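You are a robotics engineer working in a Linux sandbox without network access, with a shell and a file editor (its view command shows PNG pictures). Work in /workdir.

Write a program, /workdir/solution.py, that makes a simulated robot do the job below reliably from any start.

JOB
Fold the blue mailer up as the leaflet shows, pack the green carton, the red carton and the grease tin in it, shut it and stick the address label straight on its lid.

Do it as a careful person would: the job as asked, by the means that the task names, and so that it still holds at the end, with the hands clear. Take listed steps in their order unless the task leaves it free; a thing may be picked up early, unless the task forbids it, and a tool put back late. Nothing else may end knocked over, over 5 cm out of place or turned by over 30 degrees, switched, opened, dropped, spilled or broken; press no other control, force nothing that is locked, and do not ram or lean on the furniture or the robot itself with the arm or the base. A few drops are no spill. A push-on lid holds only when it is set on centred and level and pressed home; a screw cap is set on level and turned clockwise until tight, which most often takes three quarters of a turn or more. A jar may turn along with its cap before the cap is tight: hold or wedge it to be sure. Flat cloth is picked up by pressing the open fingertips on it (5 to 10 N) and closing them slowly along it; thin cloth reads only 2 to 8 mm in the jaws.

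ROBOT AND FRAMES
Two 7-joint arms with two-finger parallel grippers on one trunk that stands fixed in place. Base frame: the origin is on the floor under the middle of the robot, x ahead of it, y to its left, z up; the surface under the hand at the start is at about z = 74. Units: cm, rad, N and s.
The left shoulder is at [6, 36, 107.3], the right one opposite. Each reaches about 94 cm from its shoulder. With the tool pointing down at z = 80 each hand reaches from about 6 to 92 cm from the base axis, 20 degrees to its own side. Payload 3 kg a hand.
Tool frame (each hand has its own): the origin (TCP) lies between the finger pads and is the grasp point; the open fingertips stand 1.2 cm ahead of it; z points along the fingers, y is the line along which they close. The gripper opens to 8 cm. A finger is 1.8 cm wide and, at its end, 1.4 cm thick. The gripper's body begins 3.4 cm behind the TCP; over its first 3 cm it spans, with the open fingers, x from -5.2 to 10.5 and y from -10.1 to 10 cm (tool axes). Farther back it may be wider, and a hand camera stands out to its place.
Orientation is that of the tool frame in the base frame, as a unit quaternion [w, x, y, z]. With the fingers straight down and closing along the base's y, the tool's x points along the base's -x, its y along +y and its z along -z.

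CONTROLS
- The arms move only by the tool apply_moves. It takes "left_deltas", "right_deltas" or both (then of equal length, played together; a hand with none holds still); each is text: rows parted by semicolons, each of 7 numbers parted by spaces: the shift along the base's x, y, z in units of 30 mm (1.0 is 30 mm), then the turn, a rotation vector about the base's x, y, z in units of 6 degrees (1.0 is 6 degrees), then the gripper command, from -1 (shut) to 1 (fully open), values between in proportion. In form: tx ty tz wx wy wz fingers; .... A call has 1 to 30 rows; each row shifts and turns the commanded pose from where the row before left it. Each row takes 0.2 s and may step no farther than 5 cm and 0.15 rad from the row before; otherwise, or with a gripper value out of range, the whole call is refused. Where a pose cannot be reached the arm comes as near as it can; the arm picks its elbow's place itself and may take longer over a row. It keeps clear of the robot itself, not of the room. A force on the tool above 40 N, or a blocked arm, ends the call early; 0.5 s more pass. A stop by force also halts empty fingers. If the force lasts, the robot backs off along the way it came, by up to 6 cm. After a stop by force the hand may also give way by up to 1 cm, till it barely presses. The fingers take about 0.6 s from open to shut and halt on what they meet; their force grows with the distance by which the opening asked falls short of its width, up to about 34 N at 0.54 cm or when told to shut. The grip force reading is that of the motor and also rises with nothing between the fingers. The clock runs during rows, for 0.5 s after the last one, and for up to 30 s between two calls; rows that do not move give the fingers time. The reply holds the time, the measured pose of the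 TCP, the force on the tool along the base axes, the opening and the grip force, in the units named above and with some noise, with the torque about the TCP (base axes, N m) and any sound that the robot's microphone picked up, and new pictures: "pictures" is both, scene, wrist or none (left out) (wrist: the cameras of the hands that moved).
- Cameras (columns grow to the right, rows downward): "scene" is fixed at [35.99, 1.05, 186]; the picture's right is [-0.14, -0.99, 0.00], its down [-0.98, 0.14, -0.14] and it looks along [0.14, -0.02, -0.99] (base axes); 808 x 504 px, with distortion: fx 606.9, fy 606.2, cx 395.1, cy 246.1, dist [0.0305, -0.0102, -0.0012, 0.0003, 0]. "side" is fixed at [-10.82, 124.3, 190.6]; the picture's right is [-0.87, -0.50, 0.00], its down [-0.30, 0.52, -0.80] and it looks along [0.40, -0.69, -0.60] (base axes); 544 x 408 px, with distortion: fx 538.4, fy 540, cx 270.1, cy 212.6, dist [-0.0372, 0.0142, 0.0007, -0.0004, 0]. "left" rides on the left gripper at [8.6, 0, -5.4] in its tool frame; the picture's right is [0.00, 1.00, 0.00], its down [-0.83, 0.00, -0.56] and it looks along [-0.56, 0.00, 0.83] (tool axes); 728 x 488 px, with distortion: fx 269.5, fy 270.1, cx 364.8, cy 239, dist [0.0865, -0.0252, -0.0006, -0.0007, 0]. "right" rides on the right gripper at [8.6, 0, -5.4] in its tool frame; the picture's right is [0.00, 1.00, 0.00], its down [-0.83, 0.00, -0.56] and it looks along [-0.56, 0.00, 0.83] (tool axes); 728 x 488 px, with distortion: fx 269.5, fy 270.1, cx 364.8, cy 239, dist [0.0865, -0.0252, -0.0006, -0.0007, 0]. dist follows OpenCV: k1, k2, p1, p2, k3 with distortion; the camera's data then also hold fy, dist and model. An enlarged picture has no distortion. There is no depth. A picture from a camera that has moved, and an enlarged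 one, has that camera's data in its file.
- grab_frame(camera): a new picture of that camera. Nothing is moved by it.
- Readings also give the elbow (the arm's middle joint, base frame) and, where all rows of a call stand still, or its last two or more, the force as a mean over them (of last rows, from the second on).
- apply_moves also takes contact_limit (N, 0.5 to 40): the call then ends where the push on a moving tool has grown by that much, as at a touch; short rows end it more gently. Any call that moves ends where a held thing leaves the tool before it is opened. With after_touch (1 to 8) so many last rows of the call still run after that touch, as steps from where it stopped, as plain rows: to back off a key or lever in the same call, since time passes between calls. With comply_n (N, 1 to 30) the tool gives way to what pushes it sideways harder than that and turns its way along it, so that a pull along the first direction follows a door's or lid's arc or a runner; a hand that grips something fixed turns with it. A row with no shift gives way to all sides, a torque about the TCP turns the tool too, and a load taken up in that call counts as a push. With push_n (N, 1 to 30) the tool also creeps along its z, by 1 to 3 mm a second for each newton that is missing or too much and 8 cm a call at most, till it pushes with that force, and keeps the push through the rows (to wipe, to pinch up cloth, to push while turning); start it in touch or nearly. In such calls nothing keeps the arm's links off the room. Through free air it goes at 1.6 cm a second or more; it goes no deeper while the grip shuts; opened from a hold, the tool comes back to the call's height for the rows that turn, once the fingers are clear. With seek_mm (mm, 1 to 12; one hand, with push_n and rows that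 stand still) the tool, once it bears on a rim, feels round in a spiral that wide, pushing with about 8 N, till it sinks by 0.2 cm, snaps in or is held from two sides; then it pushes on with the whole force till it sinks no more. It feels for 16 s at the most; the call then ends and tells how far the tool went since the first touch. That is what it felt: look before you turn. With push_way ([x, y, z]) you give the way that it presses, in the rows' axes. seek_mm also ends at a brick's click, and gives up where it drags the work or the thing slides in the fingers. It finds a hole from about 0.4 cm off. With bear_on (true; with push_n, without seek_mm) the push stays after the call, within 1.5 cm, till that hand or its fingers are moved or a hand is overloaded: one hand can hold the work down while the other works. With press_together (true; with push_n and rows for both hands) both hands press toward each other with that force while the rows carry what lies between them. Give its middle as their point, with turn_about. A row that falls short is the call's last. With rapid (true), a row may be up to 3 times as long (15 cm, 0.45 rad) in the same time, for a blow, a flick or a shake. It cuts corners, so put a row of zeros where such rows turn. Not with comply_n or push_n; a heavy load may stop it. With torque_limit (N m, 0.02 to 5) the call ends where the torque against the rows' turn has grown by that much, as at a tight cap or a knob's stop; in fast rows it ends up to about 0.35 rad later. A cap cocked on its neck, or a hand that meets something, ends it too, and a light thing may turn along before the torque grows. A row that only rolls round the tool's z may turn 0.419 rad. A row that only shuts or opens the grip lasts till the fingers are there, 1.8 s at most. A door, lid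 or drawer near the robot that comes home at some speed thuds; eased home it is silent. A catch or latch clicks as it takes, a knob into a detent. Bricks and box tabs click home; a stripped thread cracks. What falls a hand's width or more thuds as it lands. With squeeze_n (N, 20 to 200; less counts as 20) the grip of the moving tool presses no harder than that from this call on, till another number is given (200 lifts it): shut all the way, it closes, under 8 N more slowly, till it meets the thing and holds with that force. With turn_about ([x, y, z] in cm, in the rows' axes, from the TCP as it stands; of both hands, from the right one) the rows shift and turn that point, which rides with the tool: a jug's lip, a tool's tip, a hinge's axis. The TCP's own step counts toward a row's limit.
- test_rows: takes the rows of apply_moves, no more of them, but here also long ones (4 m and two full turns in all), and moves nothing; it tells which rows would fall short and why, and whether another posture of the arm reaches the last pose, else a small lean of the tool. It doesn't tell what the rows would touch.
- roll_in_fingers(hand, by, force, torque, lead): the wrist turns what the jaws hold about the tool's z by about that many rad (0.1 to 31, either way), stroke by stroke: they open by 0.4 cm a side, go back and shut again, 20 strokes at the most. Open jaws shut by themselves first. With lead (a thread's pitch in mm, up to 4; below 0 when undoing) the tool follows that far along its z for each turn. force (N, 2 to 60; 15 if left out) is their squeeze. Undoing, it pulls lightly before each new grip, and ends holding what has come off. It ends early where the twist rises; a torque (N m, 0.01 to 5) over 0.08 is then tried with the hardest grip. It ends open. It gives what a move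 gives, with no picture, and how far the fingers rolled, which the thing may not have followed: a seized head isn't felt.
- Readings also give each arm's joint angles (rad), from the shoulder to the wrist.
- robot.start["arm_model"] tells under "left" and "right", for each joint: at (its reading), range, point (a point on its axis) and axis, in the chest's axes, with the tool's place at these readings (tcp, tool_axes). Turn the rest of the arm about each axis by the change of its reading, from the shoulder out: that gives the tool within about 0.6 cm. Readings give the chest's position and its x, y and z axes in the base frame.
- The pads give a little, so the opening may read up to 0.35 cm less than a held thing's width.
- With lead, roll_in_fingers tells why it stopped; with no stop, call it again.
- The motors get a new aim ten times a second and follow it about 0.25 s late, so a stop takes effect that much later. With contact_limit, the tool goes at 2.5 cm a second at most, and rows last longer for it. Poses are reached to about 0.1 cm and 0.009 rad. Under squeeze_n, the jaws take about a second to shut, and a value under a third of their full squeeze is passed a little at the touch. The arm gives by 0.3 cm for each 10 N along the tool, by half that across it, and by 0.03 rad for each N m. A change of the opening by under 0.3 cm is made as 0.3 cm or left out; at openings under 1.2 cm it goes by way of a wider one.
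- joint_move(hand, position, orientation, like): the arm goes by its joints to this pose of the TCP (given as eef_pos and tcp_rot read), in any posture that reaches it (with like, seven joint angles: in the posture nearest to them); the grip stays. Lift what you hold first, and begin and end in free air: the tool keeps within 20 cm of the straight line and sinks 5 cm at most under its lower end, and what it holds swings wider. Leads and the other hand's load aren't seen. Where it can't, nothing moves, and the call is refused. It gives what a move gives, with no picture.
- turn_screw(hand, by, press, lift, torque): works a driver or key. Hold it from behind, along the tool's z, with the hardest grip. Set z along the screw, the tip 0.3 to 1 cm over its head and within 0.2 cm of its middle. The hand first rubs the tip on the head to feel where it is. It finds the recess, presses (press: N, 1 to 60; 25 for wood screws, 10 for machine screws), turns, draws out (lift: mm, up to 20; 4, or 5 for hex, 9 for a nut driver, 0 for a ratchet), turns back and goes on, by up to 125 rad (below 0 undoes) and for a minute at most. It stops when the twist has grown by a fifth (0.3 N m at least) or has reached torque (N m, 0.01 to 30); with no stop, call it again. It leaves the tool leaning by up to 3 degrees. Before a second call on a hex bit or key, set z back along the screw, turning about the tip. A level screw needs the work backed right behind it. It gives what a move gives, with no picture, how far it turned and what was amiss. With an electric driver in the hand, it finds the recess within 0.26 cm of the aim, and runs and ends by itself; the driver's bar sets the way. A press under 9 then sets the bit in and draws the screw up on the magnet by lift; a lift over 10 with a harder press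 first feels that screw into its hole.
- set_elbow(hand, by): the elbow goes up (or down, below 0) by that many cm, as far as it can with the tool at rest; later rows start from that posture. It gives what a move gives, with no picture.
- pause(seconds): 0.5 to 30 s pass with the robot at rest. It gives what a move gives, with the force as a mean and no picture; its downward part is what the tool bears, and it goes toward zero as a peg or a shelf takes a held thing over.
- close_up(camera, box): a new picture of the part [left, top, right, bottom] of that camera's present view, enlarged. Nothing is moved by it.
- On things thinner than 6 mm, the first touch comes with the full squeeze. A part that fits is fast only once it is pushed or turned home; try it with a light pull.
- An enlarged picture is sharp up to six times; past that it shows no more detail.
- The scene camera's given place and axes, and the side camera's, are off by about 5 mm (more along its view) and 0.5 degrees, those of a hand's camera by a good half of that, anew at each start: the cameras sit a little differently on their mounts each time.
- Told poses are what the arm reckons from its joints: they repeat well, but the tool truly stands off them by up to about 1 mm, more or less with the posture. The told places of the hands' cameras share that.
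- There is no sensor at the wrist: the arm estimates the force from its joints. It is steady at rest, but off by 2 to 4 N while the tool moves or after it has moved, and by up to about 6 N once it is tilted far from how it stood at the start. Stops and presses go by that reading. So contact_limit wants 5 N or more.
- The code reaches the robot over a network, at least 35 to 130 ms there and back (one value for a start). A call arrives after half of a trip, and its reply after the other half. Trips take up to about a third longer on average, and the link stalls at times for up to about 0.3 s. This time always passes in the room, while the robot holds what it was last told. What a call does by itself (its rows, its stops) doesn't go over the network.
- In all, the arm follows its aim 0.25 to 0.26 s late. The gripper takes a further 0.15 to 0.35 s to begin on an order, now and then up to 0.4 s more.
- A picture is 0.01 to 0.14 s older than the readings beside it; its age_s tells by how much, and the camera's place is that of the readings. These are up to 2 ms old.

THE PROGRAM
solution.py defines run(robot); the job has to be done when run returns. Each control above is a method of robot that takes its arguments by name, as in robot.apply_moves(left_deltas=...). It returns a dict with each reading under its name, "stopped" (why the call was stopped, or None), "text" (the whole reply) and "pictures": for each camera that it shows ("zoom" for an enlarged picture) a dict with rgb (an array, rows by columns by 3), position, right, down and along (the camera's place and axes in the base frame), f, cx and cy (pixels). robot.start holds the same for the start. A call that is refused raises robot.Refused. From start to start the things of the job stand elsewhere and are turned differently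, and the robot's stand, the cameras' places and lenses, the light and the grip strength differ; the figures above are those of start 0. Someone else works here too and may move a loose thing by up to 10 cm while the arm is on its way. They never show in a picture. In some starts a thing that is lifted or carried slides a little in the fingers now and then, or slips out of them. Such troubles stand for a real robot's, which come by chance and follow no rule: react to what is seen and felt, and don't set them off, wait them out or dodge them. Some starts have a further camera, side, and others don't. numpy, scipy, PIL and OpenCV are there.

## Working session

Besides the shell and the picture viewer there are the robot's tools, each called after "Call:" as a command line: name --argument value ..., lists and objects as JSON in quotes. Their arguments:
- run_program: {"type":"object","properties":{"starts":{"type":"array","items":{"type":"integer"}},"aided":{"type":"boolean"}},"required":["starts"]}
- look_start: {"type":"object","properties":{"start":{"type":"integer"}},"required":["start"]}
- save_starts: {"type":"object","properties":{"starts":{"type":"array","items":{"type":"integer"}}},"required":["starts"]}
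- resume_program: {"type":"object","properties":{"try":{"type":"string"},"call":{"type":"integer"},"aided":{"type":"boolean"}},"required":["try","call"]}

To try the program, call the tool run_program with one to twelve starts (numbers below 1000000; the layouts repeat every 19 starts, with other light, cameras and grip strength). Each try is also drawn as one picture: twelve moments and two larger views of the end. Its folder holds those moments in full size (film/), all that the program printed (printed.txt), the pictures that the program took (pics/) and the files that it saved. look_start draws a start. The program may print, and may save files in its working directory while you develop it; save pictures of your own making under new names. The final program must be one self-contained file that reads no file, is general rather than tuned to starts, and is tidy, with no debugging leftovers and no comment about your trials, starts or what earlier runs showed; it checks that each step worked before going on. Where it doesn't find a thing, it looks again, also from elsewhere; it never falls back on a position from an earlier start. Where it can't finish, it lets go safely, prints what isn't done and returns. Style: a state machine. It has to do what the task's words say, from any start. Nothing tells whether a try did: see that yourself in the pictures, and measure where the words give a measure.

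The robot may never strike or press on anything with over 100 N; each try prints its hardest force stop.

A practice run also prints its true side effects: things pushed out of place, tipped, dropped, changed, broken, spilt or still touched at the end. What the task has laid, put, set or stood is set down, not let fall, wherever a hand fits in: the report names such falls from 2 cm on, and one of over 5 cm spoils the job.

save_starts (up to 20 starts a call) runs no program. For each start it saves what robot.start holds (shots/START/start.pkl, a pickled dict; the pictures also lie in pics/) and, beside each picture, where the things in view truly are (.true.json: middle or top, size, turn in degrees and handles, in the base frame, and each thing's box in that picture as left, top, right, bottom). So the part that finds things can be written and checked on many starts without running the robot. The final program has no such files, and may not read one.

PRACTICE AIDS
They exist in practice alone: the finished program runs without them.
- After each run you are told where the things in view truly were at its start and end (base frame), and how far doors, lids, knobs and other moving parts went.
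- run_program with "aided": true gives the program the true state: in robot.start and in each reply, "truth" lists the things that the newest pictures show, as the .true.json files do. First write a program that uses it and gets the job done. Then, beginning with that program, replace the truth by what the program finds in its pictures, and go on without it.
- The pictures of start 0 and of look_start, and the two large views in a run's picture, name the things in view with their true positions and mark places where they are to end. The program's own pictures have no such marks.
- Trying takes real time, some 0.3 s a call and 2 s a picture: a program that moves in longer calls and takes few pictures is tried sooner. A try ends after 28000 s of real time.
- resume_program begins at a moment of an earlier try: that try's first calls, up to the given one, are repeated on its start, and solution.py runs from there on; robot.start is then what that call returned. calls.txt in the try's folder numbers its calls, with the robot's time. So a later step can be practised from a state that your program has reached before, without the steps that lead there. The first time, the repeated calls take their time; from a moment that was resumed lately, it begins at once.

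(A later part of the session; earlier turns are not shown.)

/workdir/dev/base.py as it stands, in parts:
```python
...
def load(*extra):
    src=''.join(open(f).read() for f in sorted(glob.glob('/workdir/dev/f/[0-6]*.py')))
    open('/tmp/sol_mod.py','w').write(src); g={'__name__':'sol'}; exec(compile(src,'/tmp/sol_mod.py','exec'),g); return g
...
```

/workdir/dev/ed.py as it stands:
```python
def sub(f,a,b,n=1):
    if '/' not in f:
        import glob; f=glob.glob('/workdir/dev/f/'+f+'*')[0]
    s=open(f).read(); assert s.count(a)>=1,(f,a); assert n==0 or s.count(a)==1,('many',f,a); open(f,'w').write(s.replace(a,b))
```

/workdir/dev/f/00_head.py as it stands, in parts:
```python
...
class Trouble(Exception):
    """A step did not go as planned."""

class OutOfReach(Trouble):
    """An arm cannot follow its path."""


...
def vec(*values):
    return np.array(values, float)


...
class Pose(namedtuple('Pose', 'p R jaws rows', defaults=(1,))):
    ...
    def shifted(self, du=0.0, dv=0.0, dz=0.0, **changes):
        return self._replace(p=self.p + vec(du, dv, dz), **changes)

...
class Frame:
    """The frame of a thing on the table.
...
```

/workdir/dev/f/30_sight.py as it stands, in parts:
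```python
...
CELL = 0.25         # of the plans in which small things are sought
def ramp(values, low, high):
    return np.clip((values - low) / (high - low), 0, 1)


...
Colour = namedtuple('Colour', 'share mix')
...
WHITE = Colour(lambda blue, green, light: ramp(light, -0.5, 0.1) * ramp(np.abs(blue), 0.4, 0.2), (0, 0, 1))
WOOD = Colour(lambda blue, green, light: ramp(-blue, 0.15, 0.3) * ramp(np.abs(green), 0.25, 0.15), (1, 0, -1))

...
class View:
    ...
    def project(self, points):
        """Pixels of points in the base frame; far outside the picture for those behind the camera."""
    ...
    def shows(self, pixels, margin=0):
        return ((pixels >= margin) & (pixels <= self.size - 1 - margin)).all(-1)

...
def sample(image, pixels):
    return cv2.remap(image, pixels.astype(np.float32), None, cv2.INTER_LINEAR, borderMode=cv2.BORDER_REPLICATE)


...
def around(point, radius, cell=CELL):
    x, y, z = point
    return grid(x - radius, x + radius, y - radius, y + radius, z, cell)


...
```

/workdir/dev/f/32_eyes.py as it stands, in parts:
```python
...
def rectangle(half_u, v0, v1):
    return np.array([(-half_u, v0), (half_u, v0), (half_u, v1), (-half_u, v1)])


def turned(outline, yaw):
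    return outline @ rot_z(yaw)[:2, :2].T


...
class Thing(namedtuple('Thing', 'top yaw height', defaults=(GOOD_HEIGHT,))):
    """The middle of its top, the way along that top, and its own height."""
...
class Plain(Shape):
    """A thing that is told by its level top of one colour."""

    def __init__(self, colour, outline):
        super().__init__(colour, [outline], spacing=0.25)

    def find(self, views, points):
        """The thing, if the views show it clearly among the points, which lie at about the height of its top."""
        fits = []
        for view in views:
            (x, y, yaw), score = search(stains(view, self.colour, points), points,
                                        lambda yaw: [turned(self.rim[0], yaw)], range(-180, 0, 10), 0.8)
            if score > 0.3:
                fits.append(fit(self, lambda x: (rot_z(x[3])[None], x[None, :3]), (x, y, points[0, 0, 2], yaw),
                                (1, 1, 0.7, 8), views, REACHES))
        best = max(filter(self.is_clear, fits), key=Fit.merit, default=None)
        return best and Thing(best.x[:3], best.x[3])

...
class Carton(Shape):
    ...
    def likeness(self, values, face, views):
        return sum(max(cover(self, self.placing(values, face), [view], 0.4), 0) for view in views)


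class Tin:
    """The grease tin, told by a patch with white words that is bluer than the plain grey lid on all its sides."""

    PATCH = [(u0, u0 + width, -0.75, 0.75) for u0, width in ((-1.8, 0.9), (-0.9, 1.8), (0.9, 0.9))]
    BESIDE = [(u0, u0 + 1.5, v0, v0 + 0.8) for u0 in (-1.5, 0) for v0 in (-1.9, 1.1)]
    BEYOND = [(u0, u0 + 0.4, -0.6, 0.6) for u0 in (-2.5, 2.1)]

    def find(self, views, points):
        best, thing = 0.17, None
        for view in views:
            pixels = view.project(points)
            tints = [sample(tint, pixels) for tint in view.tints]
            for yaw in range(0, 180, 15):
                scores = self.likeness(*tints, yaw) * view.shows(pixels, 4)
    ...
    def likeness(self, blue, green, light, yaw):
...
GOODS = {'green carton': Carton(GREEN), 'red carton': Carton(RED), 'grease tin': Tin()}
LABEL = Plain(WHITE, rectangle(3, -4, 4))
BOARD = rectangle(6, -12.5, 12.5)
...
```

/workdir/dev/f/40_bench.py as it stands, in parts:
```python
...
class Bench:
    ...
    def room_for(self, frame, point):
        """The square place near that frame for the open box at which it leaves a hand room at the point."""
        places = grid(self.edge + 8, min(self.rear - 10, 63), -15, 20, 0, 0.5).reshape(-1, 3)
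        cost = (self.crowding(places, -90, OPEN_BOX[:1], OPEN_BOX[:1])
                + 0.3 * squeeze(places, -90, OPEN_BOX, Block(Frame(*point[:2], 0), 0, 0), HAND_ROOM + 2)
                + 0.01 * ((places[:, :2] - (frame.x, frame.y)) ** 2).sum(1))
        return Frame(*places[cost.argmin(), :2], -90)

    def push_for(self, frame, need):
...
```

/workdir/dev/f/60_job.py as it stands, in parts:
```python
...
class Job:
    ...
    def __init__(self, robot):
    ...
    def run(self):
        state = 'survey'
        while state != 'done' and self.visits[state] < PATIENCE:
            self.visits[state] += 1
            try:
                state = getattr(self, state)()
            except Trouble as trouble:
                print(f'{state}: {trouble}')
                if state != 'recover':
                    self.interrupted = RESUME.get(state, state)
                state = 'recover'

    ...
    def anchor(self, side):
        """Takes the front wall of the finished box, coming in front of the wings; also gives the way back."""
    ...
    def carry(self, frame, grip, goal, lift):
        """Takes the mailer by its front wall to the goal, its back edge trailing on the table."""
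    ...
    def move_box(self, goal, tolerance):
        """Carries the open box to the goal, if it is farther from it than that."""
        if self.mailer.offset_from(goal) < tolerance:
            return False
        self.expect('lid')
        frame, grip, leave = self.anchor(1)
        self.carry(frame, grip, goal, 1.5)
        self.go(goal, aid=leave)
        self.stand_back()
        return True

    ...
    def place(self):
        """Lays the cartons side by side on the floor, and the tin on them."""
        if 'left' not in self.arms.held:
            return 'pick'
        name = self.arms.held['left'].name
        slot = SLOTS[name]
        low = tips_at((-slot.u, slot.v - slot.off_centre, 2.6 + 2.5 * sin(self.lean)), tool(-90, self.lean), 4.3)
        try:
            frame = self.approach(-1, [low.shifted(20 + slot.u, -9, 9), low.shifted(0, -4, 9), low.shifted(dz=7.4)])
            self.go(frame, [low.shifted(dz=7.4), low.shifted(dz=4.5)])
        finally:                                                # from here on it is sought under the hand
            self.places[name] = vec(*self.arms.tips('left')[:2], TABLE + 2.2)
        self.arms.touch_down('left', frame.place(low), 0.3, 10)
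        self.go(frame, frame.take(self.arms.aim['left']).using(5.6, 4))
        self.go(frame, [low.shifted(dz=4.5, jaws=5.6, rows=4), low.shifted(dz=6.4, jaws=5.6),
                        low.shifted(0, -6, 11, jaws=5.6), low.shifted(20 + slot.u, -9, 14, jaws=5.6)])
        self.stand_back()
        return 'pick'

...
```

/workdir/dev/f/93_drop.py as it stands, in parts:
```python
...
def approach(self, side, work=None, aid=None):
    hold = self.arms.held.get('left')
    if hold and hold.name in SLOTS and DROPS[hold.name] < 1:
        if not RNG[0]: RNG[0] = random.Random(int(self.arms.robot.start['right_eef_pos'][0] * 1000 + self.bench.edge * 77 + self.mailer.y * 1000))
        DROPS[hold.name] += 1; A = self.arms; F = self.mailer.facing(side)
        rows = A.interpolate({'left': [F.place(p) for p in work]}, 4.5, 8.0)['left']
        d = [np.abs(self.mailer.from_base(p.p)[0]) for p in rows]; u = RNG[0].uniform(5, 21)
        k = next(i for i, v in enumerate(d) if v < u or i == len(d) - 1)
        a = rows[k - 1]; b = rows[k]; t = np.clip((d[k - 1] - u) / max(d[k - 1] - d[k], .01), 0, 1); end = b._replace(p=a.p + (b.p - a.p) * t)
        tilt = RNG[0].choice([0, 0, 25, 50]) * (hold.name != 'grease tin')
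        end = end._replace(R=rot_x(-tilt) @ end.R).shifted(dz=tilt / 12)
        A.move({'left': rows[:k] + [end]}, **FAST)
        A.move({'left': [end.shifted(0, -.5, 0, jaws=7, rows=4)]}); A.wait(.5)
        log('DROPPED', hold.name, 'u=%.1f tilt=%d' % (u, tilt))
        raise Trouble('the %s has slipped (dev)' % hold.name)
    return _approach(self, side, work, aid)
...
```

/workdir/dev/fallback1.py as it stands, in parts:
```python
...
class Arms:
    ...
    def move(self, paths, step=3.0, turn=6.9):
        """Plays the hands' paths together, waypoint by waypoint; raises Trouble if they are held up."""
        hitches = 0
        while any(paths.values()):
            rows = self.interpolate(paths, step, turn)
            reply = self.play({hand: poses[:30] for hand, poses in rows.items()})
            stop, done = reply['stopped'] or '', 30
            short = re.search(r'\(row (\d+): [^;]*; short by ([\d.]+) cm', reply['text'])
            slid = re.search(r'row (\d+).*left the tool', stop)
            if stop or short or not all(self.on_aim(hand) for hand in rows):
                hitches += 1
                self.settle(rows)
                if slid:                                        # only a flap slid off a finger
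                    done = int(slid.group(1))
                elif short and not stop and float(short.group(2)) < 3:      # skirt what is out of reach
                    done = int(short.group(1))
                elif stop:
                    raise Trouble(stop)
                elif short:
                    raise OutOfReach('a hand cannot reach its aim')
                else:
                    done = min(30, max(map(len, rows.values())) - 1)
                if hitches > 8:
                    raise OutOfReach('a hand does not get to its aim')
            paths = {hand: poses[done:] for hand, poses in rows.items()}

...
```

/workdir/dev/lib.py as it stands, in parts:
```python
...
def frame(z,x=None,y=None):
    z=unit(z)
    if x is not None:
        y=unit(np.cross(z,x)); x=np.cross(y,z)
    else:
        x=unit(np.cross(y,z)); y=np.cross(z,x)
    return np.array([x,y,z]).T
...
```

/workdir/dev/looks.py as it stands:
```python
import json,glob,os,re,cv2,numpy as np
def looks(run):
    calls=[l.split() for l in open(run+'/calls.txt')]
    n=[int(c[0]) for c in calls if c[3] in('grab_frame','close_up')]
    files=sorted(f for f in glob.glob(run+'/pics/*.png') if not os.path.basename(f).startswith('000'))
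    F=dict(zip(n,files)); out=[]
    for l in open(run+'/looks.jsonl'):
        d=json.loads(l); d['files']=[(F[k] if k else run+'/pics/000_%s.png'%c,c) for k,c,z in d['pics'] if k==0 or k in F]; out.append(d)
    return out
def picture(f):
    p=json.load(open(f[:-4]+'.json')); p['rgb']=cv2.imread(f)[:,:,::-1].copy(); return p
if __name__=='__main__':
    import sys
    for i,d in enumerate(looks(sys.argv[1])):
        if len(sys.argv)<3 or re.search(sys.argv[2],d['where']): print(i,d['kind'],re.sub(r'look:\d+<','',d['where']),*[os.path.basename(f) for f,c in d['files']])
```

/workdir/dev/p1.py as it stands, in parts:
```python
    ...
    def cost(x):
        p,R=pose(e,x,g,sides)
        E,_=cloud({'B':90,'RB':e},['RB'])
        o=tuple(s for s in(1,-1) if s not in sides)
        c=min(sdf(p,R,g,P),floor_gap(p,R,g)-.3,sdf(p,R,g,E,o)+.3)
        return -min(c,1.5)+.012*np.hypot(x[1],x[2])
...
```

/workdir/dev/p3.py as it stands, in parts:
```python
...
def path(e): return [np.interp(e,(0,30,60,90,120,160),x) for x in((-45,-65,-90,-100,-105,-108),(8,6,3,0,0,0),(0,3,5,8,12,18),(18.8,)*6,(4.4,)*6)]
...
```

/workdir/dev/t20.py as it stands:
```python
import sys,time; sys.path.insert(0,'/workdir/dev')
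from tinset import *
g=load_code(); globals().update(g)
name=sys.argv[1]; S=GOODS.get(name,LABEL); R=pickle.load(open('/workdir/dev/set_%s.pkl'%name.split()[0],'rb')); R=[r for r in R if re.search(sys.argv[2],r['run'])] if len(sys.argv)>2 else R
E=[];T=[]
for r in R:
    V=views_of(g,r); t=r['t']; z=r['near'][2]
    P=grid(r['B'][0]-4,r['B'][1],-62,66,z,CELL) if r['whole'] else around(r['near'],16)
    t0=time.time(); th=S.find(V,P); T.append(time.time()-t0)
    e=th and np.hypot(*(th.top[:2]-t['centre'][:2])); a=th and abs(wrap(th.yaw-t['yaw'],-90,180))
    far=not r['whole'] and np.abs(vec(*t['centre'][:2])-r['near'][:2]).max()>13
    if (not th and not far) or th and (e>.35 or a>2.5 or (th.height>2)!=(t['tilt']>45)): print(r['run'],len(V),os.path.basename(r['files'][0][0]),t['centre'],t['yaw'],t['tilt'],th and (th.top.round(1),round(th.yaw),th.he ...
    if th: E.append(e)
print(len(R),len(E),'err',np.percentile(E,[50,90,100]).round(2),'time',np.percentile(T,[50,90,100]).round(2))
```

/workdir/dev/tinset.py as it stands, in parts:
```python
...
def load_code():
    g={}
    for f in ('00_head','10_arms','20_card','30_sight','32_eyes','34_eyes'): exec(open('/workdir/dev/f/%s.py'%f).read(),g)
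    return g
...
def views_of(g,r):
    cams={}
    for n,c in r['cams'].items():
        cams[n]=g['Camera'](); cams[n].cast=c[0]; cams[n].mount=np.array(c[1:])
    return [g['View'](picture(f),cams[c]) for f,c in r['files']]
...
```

```bash
cd /workdir; python3 dev/tinset.py; cat > dev/t25.py <<'E'
import sys,time; sys.path.insert(0,'/workdir/dev')
from tinset import *
g=load_code(); globals().update(g); np.set_printoptions(precision=2,suppress=True)
R=pickle.load(open('/workdir/dev/set_grease.pkl','rb')); tiles=[]
def crop(v,c,r=7): return sample(v.rgb,v.project(around(c,r,2*r/200)))[::-1].astype('uint8')[:200,:200]
for run,tilt in (('125_start19',180),('125_start31',67),('125_start21',0)):
    L=[r for r in R if r['run']==run and r['t']['tilt']==tilt and r['t']['centre'][1]<20][:2]
    row=[]
    for r in L:
        for v in views_of(g,r)[:3]: row.append(crop(v,vec(*r['t']['centre'])+(0,0,.8)))
    if run[-2:]=='31': row.append(crop(views_of(g,L[1])[0],vec(62.1,-6.14,76.2))); row[-2]=crop(views_of(g,L[1])[1],vec(62.1,-6.14,76.2))
    row+=[row[0]*0]*(6-len(row)); tiles.append(np.hstack(row[:6]))
cv2.imwrite('/workdir/v/m1.png',np.vstack(tiles)[:,:,::-1])
E
python3 dev/t25.py
```

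```text
grease tin 203 42
green carton 216 45
red carton 189 43
address label 255 59
```

View /workdir/v/m1.png

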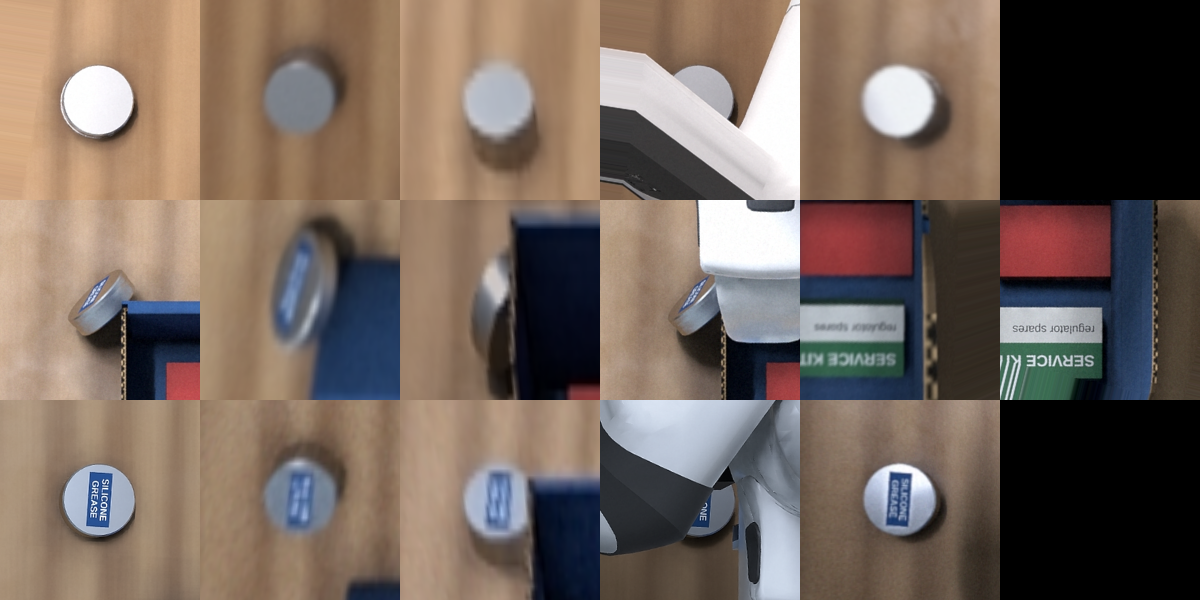

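```bash
cd /workdir; python3 - <<'E'
import sys; sys.path.insert(0,'/workdir/dev')
from ed import sub
sub('32','''    """The grease tin, told by a patch with white words that is bluer than the plain grey lid on all its sides."""
''','''    """The grease tin, told by a patch with white words that is bluer than the plain grey lid on all its sides.

    Upside down it is a plain grey disc.
    """
''')
sub('32','''    def find(self, views, points):
        best, thing = 0.17, None
        for view in views:
            pixels = view.project(points)
            tints = [sample(tint, pixels) for tint in view.tints]
            for yaw in range(0, 180, 15):
                scores = self.likeness(*tints, yaw) * view.shows(pixels, 4)
                if scores.max() > best:
                    best, thing = scores.max(), Thing(points.reshape(-1, 3)[scores.argmax()], yaw)
        return thing
''','''    BOTTOM = Plain(GREY, np.array([turned(vec(2.5, 0), angle) for angle in range(0, 360, 30)]), yaws=[0])

    def find(self, views, points):
        best, thing = 0.17, None
        for view in views:
            pixels = view.project(points)
            tints = [sample(tint, pixels) for tint in view.tints]
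            whole = cv2.erode(np.uint8(view.shows(pixels)), np.ones((int(5 / CELL),) * 2, np.uint8))
            for yaw in range(0, 180, 15):
                scores = self.likeness(*tints, yaw) * whole
                if scores.max() > best:
                    best, thing = scores.max(), Thing(points.reshape(-1, 3)[scores.argmax()], yaw)
        return thing or self.BOTTOM.find(views, points)
''')
sub('32','''    def __init__(self, colour, outline):
        super().__init__(colour, [outline], spacing=0.25)
''','''    def __init__(self, colour, outline, yaws):
        super().__init__(colour, [outline], spacing=0.25)
        self.yaws = yaws
''')
sub('32',"lambda yaw: [turned(self.rim[0], yaw)], range(-180, 0, 10), 0.8)","lambda yaw: [turned(self.rim[0], yaw)], self.yaws, 0.8)")
sub('32',"LABEL = Plain(WHITE, rectangle(3, -4, 4))","LABEL = Plain(WHITE, rectangle(3, -4, 4), yaws=range(-180, 0, 10))")
sub('30',"WOOD = Colour(","GREY = Colour(lambda blue, green, light: ramp(light, -1.0, -0.5) * ramp(np.abs(blue), 0.35, 0.2)\n              * ramp(np.abs(green), 0.15, 0.08), (0, 0, 1))\nWOOD = Colour(")
sub('40',"        return Frame(*places[cost.argmin(), :2], -90)\n","        return Frame(*places[cost.argmin(), :2], -90, -1 if point[1] > frame.y else 1)\n")
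sub('40','''leaves a hand room at the point."""''','''leaves a hand room at the point.

        Its side is such that the hand farther from the point carries it.
        """''')
sub('60',"frame, grip, leave = self.anchor(1)\n        self.carry(frame, grip, goal, 1.5)","frame, grip, leave = self.anchor(goal.side)\n        self.carry(frame, grip, goal, 1.5)")
sub('60','''            frame = self.approach(-1, [low.shifted(20 + slot.u, -9, 9), low.shifted(0, -4, 9), low.shifted(dz=7.4)])
''','''            frame = self.approach(-1, [low.shifted(22 + slot.u, -7, 7.4), low.shifted(16 + slot.u, -1.5, 7.4),
                                       low.shifted(dz=7.4)])
''')
sub('00','''class OutOfReach(Trouble):''','''class Blocked(Trouble):
    """A hand has run into something."""


class OutOfReach(Trouble):''')
sub('10',"raise Trouble(stop)","raise Blocked(stop)")
sub('60','''                print(f'{state}: {trouble}')
''','''                print(f'{state}: {trouble}')
                self.visits[state] += 2 * isinstance(trouble, Blocked)
''')
E
python3 dev/t20.py 'grease tin' | cut -c1-170; sed -i 's/uniform(5, 21)/uniform(4, 20)/; s/choice(\[0, 0, 25, 50\])/choice([0, 0, 0, 70])/' dev/f/93_drop.py
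```

```text
096_start20 3 265_zoom.png [33.7, 29.2, 75.6] -87.0 0 (array([33.6, 29.1, 76.4]), 90, 1.6)
096_start20 2 270_zoom.png [33.7, 29.2, 75.6] -87.0 0 (array([33.6, 29.3, 76.5]), 90, 1.6)
096_start20 2 273_zoom.png [33.7, 29.2, 75.6] -87.0 0 (array([33.6, 29. , 76.6]), 90, 1.6)
096_start20 3 292_zoom.png [56.1, 0.0, 76.7] 93.0 0 (array([56.2,  0.2, 76.5]), 90, 1.6)
096_start23 3 269_zoom.png [64.2, 32.0, 75.6] 96.0 0 (array([64.1, 32.1, 76.4]), 90, 1.6)
096_start23 2 274_zoom.png [64.2, 32.0, 75.6] 96.0 0 (array([64. , 31.9, 76.4]), 90, 1.6)
096_start23 2 277_zoom.png [64.2, 32.0, 75.6] 96.0 0 (array([64. , 32.1, 76.5]), 90, 1.6)
096_start23 3 297_zoom.png [57.6, 0.0, 76.7] -84.0 0 (array([57.6,  0.1, 76.5]), 90, 1.6)
096_start24 3 267_zoom.png [67.0, 40.2, 75.6] 82.0 0 (array([66.9, 40.1, 76.4]), 75, 1.6)
096_start24 2 271_zoom.png [67.0, 40.2, 75.6] 82.0 0 (array([66.9, 40.2, 76.4]), 75, 1.6)
096_start24 2 274_zoom.png [67.0, 40.2, 75.6] 82.0 0 (array([66.9, 40.2, 76.4]), 75, 1.6)
096_start24 3 293_zoom.png [57.6, 0.0, 76.7] -98.0 0 (array([58. , -0.1, 76.5]), 75, 1.6)
096_start28 3 325_zoom.png [39.9, 33.9, 75.6] -85.0 0 (array([39.9, 33.9, 76.4]), 90, 1.6)
096_start28 2 329_zoom.png [39.9, 33.9, 75.6] -85.0 0 (array([39.9, 33.7, 76.4]), 90, 1.6)
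096_start28 2 332_zoom.png [39.9, 33.9, 75.6] -85.0 0 (array([40.1, 33.9, 76.4]), 90, 1.6)
096_start28 3 351_zoom.png [57.9, -0.1, 76.7] 95.0 0 (array([58.1,  0. , 76.5]), 90, 1.6)
096_start31 3 263_zoom.png [65.1, 27.2, 75.6] 96.0 0 (array([65.4, 27.1, 76.4]), 90, 1.6)
096_start31 2 267_zoom.png [65.1, 27.2, 75.6] 96.0 0 (array([65.1, 27.1, 76.4]), 90, 1.6)
096_start31 2 270_zoom.png [65.1, 27.2, 75.6] 96.0 0 (array([65.1, 27.1, 76.5]), 90, 1.6)
096_start31 3 289_zoom.png [57.9, -2.8, 76.7] -84.0 0 (array([58. , -2.6, 76.5]), 90, 1.6)
104_start32 3 261_zoom.png [69.8, 27.0, 75.6] 83.0 0 (array([69.6, 27.1, 76.4]), 90, 1.6)
104_start32 2 265_zoom.png [69.8, 27.0, 75.6] 83.0 0 (array([70.1, 27.1, 76.4]), 90, 1.6)
104_start32 2 268_zoom.png [69.8, 27.0, 75.6] 83.0 0 (array([70. , 26.9, 76.4]), 90, 1.6)
104_start32 3 288_zoom.png [57.9, -1.1, 76.7] -96.0 0 (array([58. , -1.1, 76.5]), 75, 1.6)
104_start33 3 288_zoom.png [57.8, 0.1, 76.7] 148.0 0 (array([57.9, -0. , 76.5]), 135, 1.6)
104_start34 3 275_zoom.png [56.4, 42.1, 75.6] 177.0 0 (array([56.4, 42.1, 76.4]), 0, 1.6)
104_start34 2 279_zoom.png [56.4, 42.1, 75.6] 177.0 0 (array([56.3, 42.1, 76.4]), 0, 1.6)
104_start34 2 282_zoom.png [56.4, 42.1, 75.6] 177.0 0 (array([56.6, 41.9, 76.4]), 0, 1.6)
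104_start34 3 301_zoom.png [57.8, -0.5, 76.7] -3.0 0 (array([58.1, -0.4, 76.5]), 0, 1.6)
105_start19 3 288_zoom.png [47.9, 37.7, 75.6] -100.0 0 (array([47.9, 37.6, 76.4]), 75, 1.6)
105_start19 2 292_zoom.png [47.9, 37.7, 75.6] -100.0 0 (array([47.9, 37.5, 76.4]), 90, 1.6)
105_start21 3 242_zoom.png [66.8, 26.3, 75.6] 86.0 0 (array([66.6, 26.4, 76.4]), 75, 1.6)
105_start21 2 246_zoom.png [66.8, 26.3, 75.6] 86.0 0 (array([66.5, 26.5, 76.4]), 75, 1.6)
105_start21 2 250_zoom.png [66.8, 26.3, 75.6] 86.0 0 (array([66.7, 26.3, 76.4]), 90, 1.6)
105_start21 5 271_scene.png [49.3, 18.7, 74.8] -106.0 0 (array([49. , 18.5, 76.5]), 75, 1.6)
105_start22 3 266_zoom.png [35.2, 38.7, 75.6] -81.0 0 (array([35.1, 38.6, 76.4]), 105, 1.6)
105_start22 2 271_zoom.png [35.2, 38.7, 75.6] -81.0 0 (array([35.2, 38.5, 76.6]), 105, 1.6)
105_start22 2 274_zoom.png [35.2, 38.7, 75.6] -81.0 0 (array([35.3, 38.6, 76.7]), 105, 1.6)
105_start22 3 293_zoom.png [57.1, 0.0, 76.7] 99.0 0 (array([57.2, -0.1, 76.5]), 90, 1.6)
105_start25 3 251_zoom.png [68.0, 46.6, 75.6] -93.0 0 (array([67.9, 46.6, 76.4]), 75, 1.6)
105_start25 2 255_zoom.png [68.0, 46.6, 75.6] -93.0 0 (array([68.1, 46.7, 76.4]), 90, 1.6)
105_start25 2 258_zoom.png [68.0, 46.6, 75.6] -93.0 0 (array([67.8, 46.5, 76.4]), 90, 1.6)
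105_start25 3 274_zoom.png [64.9, 42.8, 75.6] -67.0 0 (array([64.8, 42.7, 76.6]), 120, 1.6)
105_start25 2 278_zoom.png [64.9, 42.8, 75.6] -67.0 0 (array([64.9, 42.8, 76.6]), 120, 1.6)
105_start25 2 281_zoom.png [64.9, 42.8, 75.6] -67.0 0 (array([64.7, 42.6, 76.4]), 105, 1.6)
105_start25 3 302_zoom.png [56.7, 0.1, 76.7] 113.0 0 (array([57.2,  0.2, 76.5]), 105, 1.6)
105_start25 2 306_zoom.png [56.7, 0.1, 76.7] 113.0 0 (array([56.5,  0.2, 77.1]), 120, 1.6)
105_start25 2 309_zoom.png [57.8, 0.1, 78.2] 112.0 16 None
105_start25 3 319_zoom.png [57.1, 0.1, 76.7] 113.0 0 (array([57.2,  0. , 77.3]), 120, 1.6)
105_start25 2 323_zoom.png [57.1, 0.1, 76.7] 113.0 0 (array([57.2,  0.2, 77.3]), 120, 1.6)
105_start25 2 326_zoom.png [58.3, 0.2, 78.3] 112.0 18 None
105_start25 3 337_zoom.png [57.4, 0.2, 76.7] 113.0 0 (array([57.6,  0.2, 77.6]), 105, 1.6)
105_start26 3 278_zoom.png [73.8, 41.2, 75.6] 79.0 0 (array([73.6, 41.1, 76.4]), 75, 1.6)
105_start26 2 282_zoom.png [73.8, 41.2, 75.6] 79.0 0 (array([73.5, 41.2, 76.4]), 75, 1.6)
105_start26 2 285_zoom.png [73.8, 41.2, 75.6] 79.0 0 (array([73.5, 41.2, 76.5]), 75, 1.6)
105_start35 3 262_zoom.png [51.1, 39.3, 75.6] -110.0 0 (array([51.1, 39.4, 76.4]), 75, 1.6)
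105_start35 2 266_zoom.png [51.1, 39.3, 75.6] -110.0 0 (array([51. , 39.3, 76.5]), 60, 1.6)
105_start35 2 385_zoom.png [51.1, 39.3, 75.6] -110.0 0 (array([51.3, 39.2, 76.5]), 75, 1.6)
105_start35 3 404_zoom.png [56.9, -0.1, 76.7] 69.0 0 (array([57. , -0.2, 76.5]), 75, 1.6)
105_start36 3 252_zoom.png [45.7, 42.4, 75.6] -96.0 0 (array([45.6, 42.4, 76.4]), 75, 1.6)
105_start36 2 256_zoom.png [45.7, 42.4, 75.6] -96.0 0 (array([45.8, 42.3, 76.4]), 90, 1.6)
105_start36 2 259_zoom.png [45.7, 42.4, 75.6] -96.0 0 (array([45.8, 42.5, 76.5]), 90, 1.6)
105_start36 3 278_zoom.png [56.9, -0.1, 76.7] 84.0 0 (array([57. , -0.1, 76.5]), 75, 1.6)
110_start19 3 275_zoom.png [47.9, 37.7, 75.6] -100.0 0 (array([47.9, 37.6, 76.4]), 75, 1.6)
110_start19 2 279_zoom.png [47.9, 37.7, 75.6] -100.0 0 (array([47.6, 37.6, 76.4]), 75, 1.6)
110_start19 2 282_zoom.png [47.9, 37.7, 75.6] -100.0 0 (array([47.6, 37.6, 76.4]), 75, 1.6)
110_start19 3 301_zoom.png [56.5, 0.0, 76.7] 81.0 0 (array([56.5, -0.1, 76.5]), 75, 1.6)
110_start20 3 262_zoom.png [33.7, 29.2, 75.6] -87.0 0 (array([33.6, 29.1, 76.4]), 90, 1.6)
110_start20 2 266_zoom.png [33.7, 29.2, 75.6] -87.0 0 (array([33.6, 29.1, 76.4]), 90, 1.6)
110_start20 2 269_zoom.png [33.7, 29.2, 75.6] -87.0 0 (array([33.6, 29.1, 76.4]), 90, 1.6)
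110_start21 3 273_zoom.png [66.8, 26.3, 75.6] 86.0 0 (array([66.6, 26.4, 76.4]), 75, 1.6)
110_start21 2 278_zoom.png [66.8, 26.3, 75.6] 86.0 0 (array([66.9, 26.4, 76.4]), 90, 1.6)
110_start21 2 281_zoom.png [66.8, 26.3, 75.6] 86.0 0 (array([66.6, 26.4, 76.4]), 90, 1.6)
110_start21 3 301_zoom.png [56.7, -2.1, 76.7] -94.0 0 (array([57. , -2.1, 76.5]), 75, 1.6)
110_start25 3 268_zoom.png [68.0, 46.6, 75.6] -93.0 0 (array([68.1, 46.6, 76.4]), 90, 1.6)
110_start25 2 272_zoom.png [68.0, 46.6, 75.6] -93.0 0 (array([68.1, 46.6, 76.4]), 90, 1.6)
110_start25 2 275_zoom.png [68.0, 46.6, 75.6] -93.0 0 (array([67.9, 46.6, 76.4]), 90, 1.6)
110_start25 3 295_zoom.png [56.6, 0.1, 76.7] 88.0 0 (array([57. , -0.1, 76.5]), 75, 1.6)
110_start26 3 261_zoom.png [73.8, 41.2, 75.6] 79.0 0 (array([73.6, 41.1, 76.4]), 75, 1.6)
110_start26 2 266_zoom.png [73.8, 41.2, 75.6] 79.0 0 (array([73.6, 41.1, 76.4]), 75, 1.6)
110_start26 2 269_zoom.png [73.8, 41.2, 75.6] 79.0 0 (array([73.4, 41.1, 76.4]), 75, 1.6)
110_start26 3 289_zoom.png [56.6, -0.1, 76.7] -101.0 0 (array([56.8, -0.1, 76.5]), 75, 1.6)
110_start30 3 266_zoom.png [32.9, 35.2, 75.6] -94.0 0 (array([32.9, 35.1, 76.4]), 75, 1.6)
110_start30 2 270_zoom.png [32.9, 35.2, 75.6] -94.0 0 (array([33.1, 35.1, 76.4]), 90, 1.6)
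110_start30 2 273_zoom.png [32.9, 35.2, 75.6] -94.0 0 (array([32.9, 35.1, 76.4]), 90, 1.6)
110_start30 3 292_zoom.png [56.9, -0.1, 76.7] 86.0 0 (array([57.4, -0. , 76.5]), 75, 1.6)
110_start35 3 265_zoom.png [51.1, 39.3, 75.6] -110.0 0 (array([51.1, 39.4, 76.4]), 75, 1.6)
110_start35 2 269_zoom.png [51.1, 39.3, 75.6] -110.0 0 (array([51.1, 39.4, 76.4]), 60, 1.6)
110_start35 2 272_zoom.png [51.1, 39.3, 75.6] -110.0 0 (array([51.1, 39.4, 76.4]), 75, 1.6)
110_start35 3 291_zoom.png [57.1, -0.1, 76.7] 69.0 0 (array([57.2, -0.4, 76.5]), 60, 1.6)
120_start41 3 259_zoom.png [35.2, 38.7, 75.6] -81.0 0 (array([34.9, 38.6, 76.4]), 105, 1.6)
120_start41 2 263_zoom.png [35.2, 38.7, 75.6] -81.0 0 (array([35.1, 38.6, 76.4]), 105, 1.6)
120_start41 2 266_zoom.png [35.2, 38.7, 75.6] -81.0 0 (array([35.1, 38.6, 76.4]), 105, 1.6)
120_start41 3 285_zoom.png [56.9, 0.0, 76.7] 99.0 0 (array([57.4,  0.1, 76.5]), 90, 1.6)
120_start43 3 307_zoom.png [67.0, 40.2, 75.6] 82.0 0 (array([67.1, 40.1, 76.4]), 75, 1.6)
120_start43 2 311_zoom.png [67.0, 40.2, 75.6] 82.0 0 (array([66.9, 40.1, 76.4]), 75, 1.6)
120_start43 2 314_zoom.png [67.0, 40.2, 75.6] 82.0 0 (array([67.1, 40.1, 76.4]), 90, 1.6)
120_start43 3 333_zoom.png [56.6, 0.3, 76.7] -97.0 0 (array([56.4,  0.3, 76.5]), 75, 1.6)
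120_start47 3 275_zoom.png [39.9, 33.9, 75.6] -85.0 0 (array([39.9, 33.9, 76.4]), 90, 1.6)
120_start47 2 279_zoom.png [39.9, 33.9, 75.6] -85.0 0 (array([39.6, 33.9, 76.4]), 90, 1.6)
120_start47 2 282_zoom.png [39.9, 33.9, 75.6] -85.0 0 (array([39.6, 33.9, 76.4]), 90, 1.6)
120_start47 3 301_zoom.png [56.7, -0.1, 76.7] 95.0 0 (array([57.1, -0.2, 76.5]), 105, 1.6)
120_start50 3 253_zoom.png [65.1, 27.2, 75.6] 96.0 0 (array([65.1, 27.4, 76.4]), 90, 1.6)
120_start50 2 257_zoom.png [65.1, 27.2, 75.6] 96.0 0 (array([64.6, 27.1, 76.4]), 105, 1.6)
120_start50 2 260_zoom.png [65.1, 27.2, 75.6] 96.0 0 (array([65.1, 27.4, 76.4]), 105, 1.6)
120_start50 3 280_zoom.png [56.7, -3.1, 76.7] -85.0 0 (array([56.6, -2.9, 76.5]), 90, 1.6)
120_start51 3 262_zoom.png [69.8, 27.0, 75.6] 83.0 0 (array([69.6, 26.9, 76.4]), 90, 1.6)
120_start51 2 266_zoom.png [69.8, 27.0, 75.6] 83.0 0 (array([69.9, 27.1, 76.4]), 90, 1.6)
120_start51 2 270_zoom.png [69.8, 27.0, 75.6] 83.0 0 (array([69.9, 27.1, 76.4]), 90, 1.6)
120_start51 3 290_zoom.png [56.7, -0.5, 76.7] -97.0 0 (array([57. , -0.4, 76.5]), 75, 1.6)
120_start52 3 282_zoom.png [45.6, 36.3, 75.6] -32.0 0 (array([45.4, 35.9, 76.4]), 150, 1.6)
120_start52 3 308_zoom.png [56.5, 0.0, 76.7] 148.0 0 (array([56.7, -0.1, 76.5]), 135, 1.6)
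120_start53 3 248_zoom.png [56.4, 42.1, 75.6] 177.0 0 None
120_start53 5 252_scene.png [56.4, 42.1, 75.6] 177.0 0 (array([56.2, 42.2, 76.4]), 0, 1.6)
120_start53 2 260_zoom.png [56.4, 42.1, 75.6] 177.0 0 (array([56.4, 42.1, 76.4]), 0, 1.6)
120_start53 2 263_zoom.png [56.4, 42.1, 75.6] 177.0 0 (array([56.4, 42.1, 76.4]), 0, 1.6)
120_start53 3 282_zoom.png [56.6, -0.2, 76.7] -3.0 0 (array([56.6, -0.5, 76.5]), 165, 1.6)
120_start55 3 263_zoom.png [45.7, 42.4, 75.6] -96.0 0 (array([45.9, 42.4, 76.4]), 90, 1.6)
120_start55 2 267_zoom.png [45.7, 42.4, 75.6] -96.0 0 (array([45.9, 42.4, 76.4]), 90, 1.6)
120_start55 2 270_zoom.png [45.7, 42.4, 75.6] -96.0 0 (array([45.6, 42.4, 76.4]), 90, 1.6)
120_start55 3 283_zoom.png [51.1, 42.1, 75.6] -97.0 0 (array([51.1, 42.1, 76.4]), 75, 1.6)
120_start55 2 288_zoom.png [51.1, 42.1, 75.6] -97.0 0 (array([50.9, 42.1, 76.4]), 75, 1.6)
120_start55 2 291_zoom.png [51.1, 42.1, 75.6] -97.0 0 (array([50.9, 42.1, 76.4]), 75, 1.6)
120_start55 3 310_zoom.png [56.5, 0.2, 76.7] 83.0 0 (array([56.6,  0.1, 76.5]), 75, 1.6)
120_start56 2 295_zoom.png [55.8, 28.7, 75.6] -93.0 0 (array([55.1, 28.6, 76.4]), 90, 1.6)
120_start56 2 298_zoom.png [57.4, 29.0, 75.6] -93.0 0 (array([57.4, 28.9, 76.4]), 75, 1.6)
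120_start56 2 301_zoom.png [57.4, 29.0, 75.6] -93.0 0 (array([57.4, 28.9, 76.4]), 90, 1.6)
120_start56 3 321_zoom.png [56.6, -1.6, 76.7] 87.0 0 (array([56.6, -1.5, 76.5]), 90, 1.6)
125_start19 3 305_zoom.png [47.9, 37.7, 75.6] -100.0 0 (array([47.9, 37.6, 76.4]), 75, 1.6)
125_start19 2 309_zoom.png [47.9, 37.7, 75.6] -100.0 0 (array([47.6, 37.6, 76.4]), 75, 1.6)
125_start19 2 312_zoom.png [47.9, 37.7, 75.6] -100.0 0 (array([47.6, 37.6, 76.4]), 75, 1.6)
125_start19 3 330_zoom.png [47.2, 16.1, 74.8] 19.0 180 (array([47.1, 16.1, 75.6]), 0, 1.6)
125_start19 2 334_zoom.png [47.2, 16.1, 74.8] 19.0 180 (array([47.1, 16. , 75.7]), 0, 1.6)
125_start19 5 338_scene.png [47.2, 16.1, 74.8] 19.0 180 (array([47.1, 16.1, 75.6]), 0, 1.6)
125_start19 2 384_zoom.png [47.2, 16.1, 74.8] 19.0 180 (array([47.1, 16.1, 75.6]), 0, 1.6)
125_start19 2 505_zoom.png [47.2, 16.1, 74.8] 19.0 180 (array([47.6, 15.9, 76.4]), 1, 1.6)
125_start20 3 350_zoom.png [33.7, 29.2, 75.6] -87.0 0 (array([33.9, 29.1, 76.4]), 90, 1.6)
125_start20 2 354_zoom.png [33.7, 29.2, 75.6] -87.0 0 (array([33.6, 29.1, 76.4]), 90, 1.6)
125_start20 2 357_zoom.png [33.7, 29.2, 75.6] -87.0 0 (array([33.6, 29.1, 76.4]), 90, 1.6)
125_start20 3 375_zoom.png [53.3, 2.7, 74.8] 92.0 0 (array([53.3,  2.3, 76.2]), 90, 1.6)
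125_start20 3 402_zoom.png [61.6, -14.5, 76.7] -88.0 0 (array([ 62. , -14.5,  76.2]), 90, 1.6)
125_start21 3 325_zoom.png [66.8, 26.3, 75.6] 86.0 0 (array([66.6, 26.4, 76.4]), 75, 1.6)
125_start21 2 329_zoom.png [66.8, 26.3, 75.6] 86.0 0 (array([66.6, 26.4, 76.4]), 75, 1.6)
125_start21 2 332_zoom.png [66.8, 26.3, 75.6] 86.0 0 (array([66.6, 26.4, 76.4]), 90, 1.6)
125_start21 3 351_zoom.png [49.0, 7.7, 74.8] -94.0 0 (array([48.6,  7.7, 76.2]), 90, 1.6)
125_start21 2 373_zoom.png [49.0, 7.7, 74.8] -94.0 0 (array([48.9,  7.7, 75.6]), 90, 1.6)
125_start21 2 376_zoom.png [49.0, 7.7, 74.8] -94.0 0 (array([48.9,  7.7, 75.6]), 90, 1.6)
125_start21 3 395_zoom.png [59.2, -14.6, 76.7] 89.0 0 (array([ 59.3, -13.3,  76.2]), 90, 1.6)
125_start22 3 364_zoom.png [35.2, 38.7, 75.6] -81.0 0 (array([35.1, 38.6, 76.4]), 105, 1.6)
125_start22 2 368_zoom.png [35.2, 38.7, 75.6] -81.0 0 (array([35.1, 38.6, 76.4]), 105, 1.6)
125_start22 2 371_zoom.png [35.2, 38.7, 75.6] -81.0 0 (array([35.1, 38.6, 76.4]), 105, 1.6)
125_start22 2 394_zoom.png [36.7, 15.8, 74.8] 16.0 0 (array([37.1, 15.9, 75.6]), 15, 1.6)
125_start24 3 311_zoom.png [67.0, 40.2, 75.6] 82.0 0 (array([67.1, 40.1, 76.4]), 75, 1.6)
125_start24 2 315_zoom.png [67.0, 40.2, 75.6] 82.0 0 (array([66.9, 40.1, 76.4]), 75, 1.6)
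125_start24 2 318_zoom.png [67.0, 40.2, 75.6] 82.0 0 (array([66.9, 39.9, 76.4]), 75, 1.6)
125_start24 3 337_zoom.png [53.9, 13.0, 74.8] -98.0 0 (array([54. , 13.7, 76.2]), 90, 1.6)
125_start27 3 317_zoom.png [57.9, 53.8, 75.6] -177.0 0 None
125_start27 2 321_zoom.png [57.9, 53.8, 75.6] -177.0 0 None
125_start27 2 325_zoom.png [57.9, 53.8, 75.6] -177.0 0 (array([57.9, 53.6, 76.4]), 0, 1.6)
125_start27 2 328_zoom.png [57.9, 53.8, 75.6] -177.0 0 (array([57.9, 53.6, 76.4]), 0, 1.6)
125_start27 3 346_zoom.png [49.8, 9.1, 74.8] 3.0 0 (array([49.6,  9. , 76.2]), 0, 1.6)
125_start27 2 376_zoom.png [49.8, 9.1, 74.8] 3.0 0 (array([49.6,  9. , 75.6]), 0, 1.6)
125_start27 2 379_zoom.png [49.8, 9.1, 74.8] 3.0 0 (array([49.6,  9. , 75.6]), 15, 1.6)
125_start27 3 407_zoom.png [62.6, -13.2, 76.8] -180.0 90 None
125_start27 2 411_zoom.png [62.6, -13.2, 76.8] -180.0 90 None
125_start27 5 415_scene.png [62.6, -13.2, 76.8] -180.0 90 None
125_start31 3 302_zoom.png [65.0, 27.1, 75.6] 96.0 0 (array([65.1, 27.1, 76.4]), 105, 1.6)
125_start31 2 307_zoom.png [65.0, 27.1, 75.6] 96.0 0 (array([65.1, 27.1, 76.4]), 105, 1.6)
125_start31 2 310_zoom.png [65.0, 27.1, 75.6] 96.0 0 (array([64.9, 27.1, 76.4]), 90, 1.6)
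125_start31 3 329_zoom.png [50.2, 4.6, 76.6] -113.0 67 None
125_start31 2 333_zoom.png [50.2, 4.6, 76.6] -113.0 67 (array([62. , -6.3, 76.2]), 135, 1.6)
203 193 err [ 0.16  0.35 16.02] time [0.35 0.49 3.74]
```

```bash
cd /workdir; ls dev dev/f; wc -l dev/f/*; ls runs | tail -12
```

```text
dev:
b.sh
base.py
benches.pkl
c1.py
c2.py
c3.py
c4.py
c5.py
d1.py
d2.py
e1.py
e10.py
e11.py
e12.py
e13.py
e14.py
e15.py
e16.py
e17.py
e18.py
e19.py
e2.py
e20.py
e21.py
e22.py
e23.py
e24.py
e25.py
e26.py
e27.py
e28.py
e29.py
e3.py
e30.py
e31.py
e32.py
e33.py
e34.py
e35.py
e36.py
e37.py
e38.py
e39.py
e4.py
e40.py
e5.py
e6.py
e7.py
e8.py
e9.py
ed.py
ev.sh
f
f_ctx10
f_ctx11
f_ctx14a
f_ctx14b
fake.py
fallback1.py
geo.py
geo1.py
hyp_green.pkl
hyp_red.pkl
k1.py
k2.py
k3.py
k4.py
k5.py
k6.py
k7.py
k8.py
k9.py
kin.py
last.sh
lay.py
layouts.py
lg.sh
lh.sh
lib.py
looks.py
mk.sh
mont.py
old_30_eyes.py
p1.py
p2.py
p3.py
p4.py
p5.py
p6.py
plan.py
res.py
set_address.pkl
set_grease.pkl
set_green.pkl
set_red.pkl
st.py
t1.py
t10.py
t11.py
t12.py
t13.py
t14.py
t15.py
t16.py
t17.py
t18.py
t19.py
t2.py
t20.py
t21.py
t22.py
t23.py
t24.py
t25.py
t3.py
t4.py
t5.py
t6.py
t7.py
t8.py
t9.py
tinset.py
vis.py

dev/f:
00_head.py
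10_arms.py
20_card.py
30_sight.py
32_eyes.py
34_eyes.py
40_bench.py
50_moves.py
60_job.py
90_dev.py
91_truth.py
92_res.py
93_drop.py
x1.py
x2.py
x3.py
   144 dev/f/00_head.py
   164 dev/f/10_arms.py
    87 dev/f/20_card.py
   279 dev/f/30_sight.py
   178 dev/f/32_eyes.py
   193 dev/f/34_eyes.py
    87 dev/f/40_bench.py
   188 dev/f/50_moves.py
   675 dev/f/60_job.py
    79 dev/f/90_dev.py
    55 dev/f/91_truth.py
    45 dev/f/92_res.py
    21 dev/f/93_drop.py
    17 dev/f/x1.py
    18 dev/f/x2.py
    17 dev/f/x3.py
  2247 total
124_start57
124_start58
124_start59
124_start74
125_start19
125_start20
125_start21
125_start22
125_start24
125_start26
125_start27
125_start31
```

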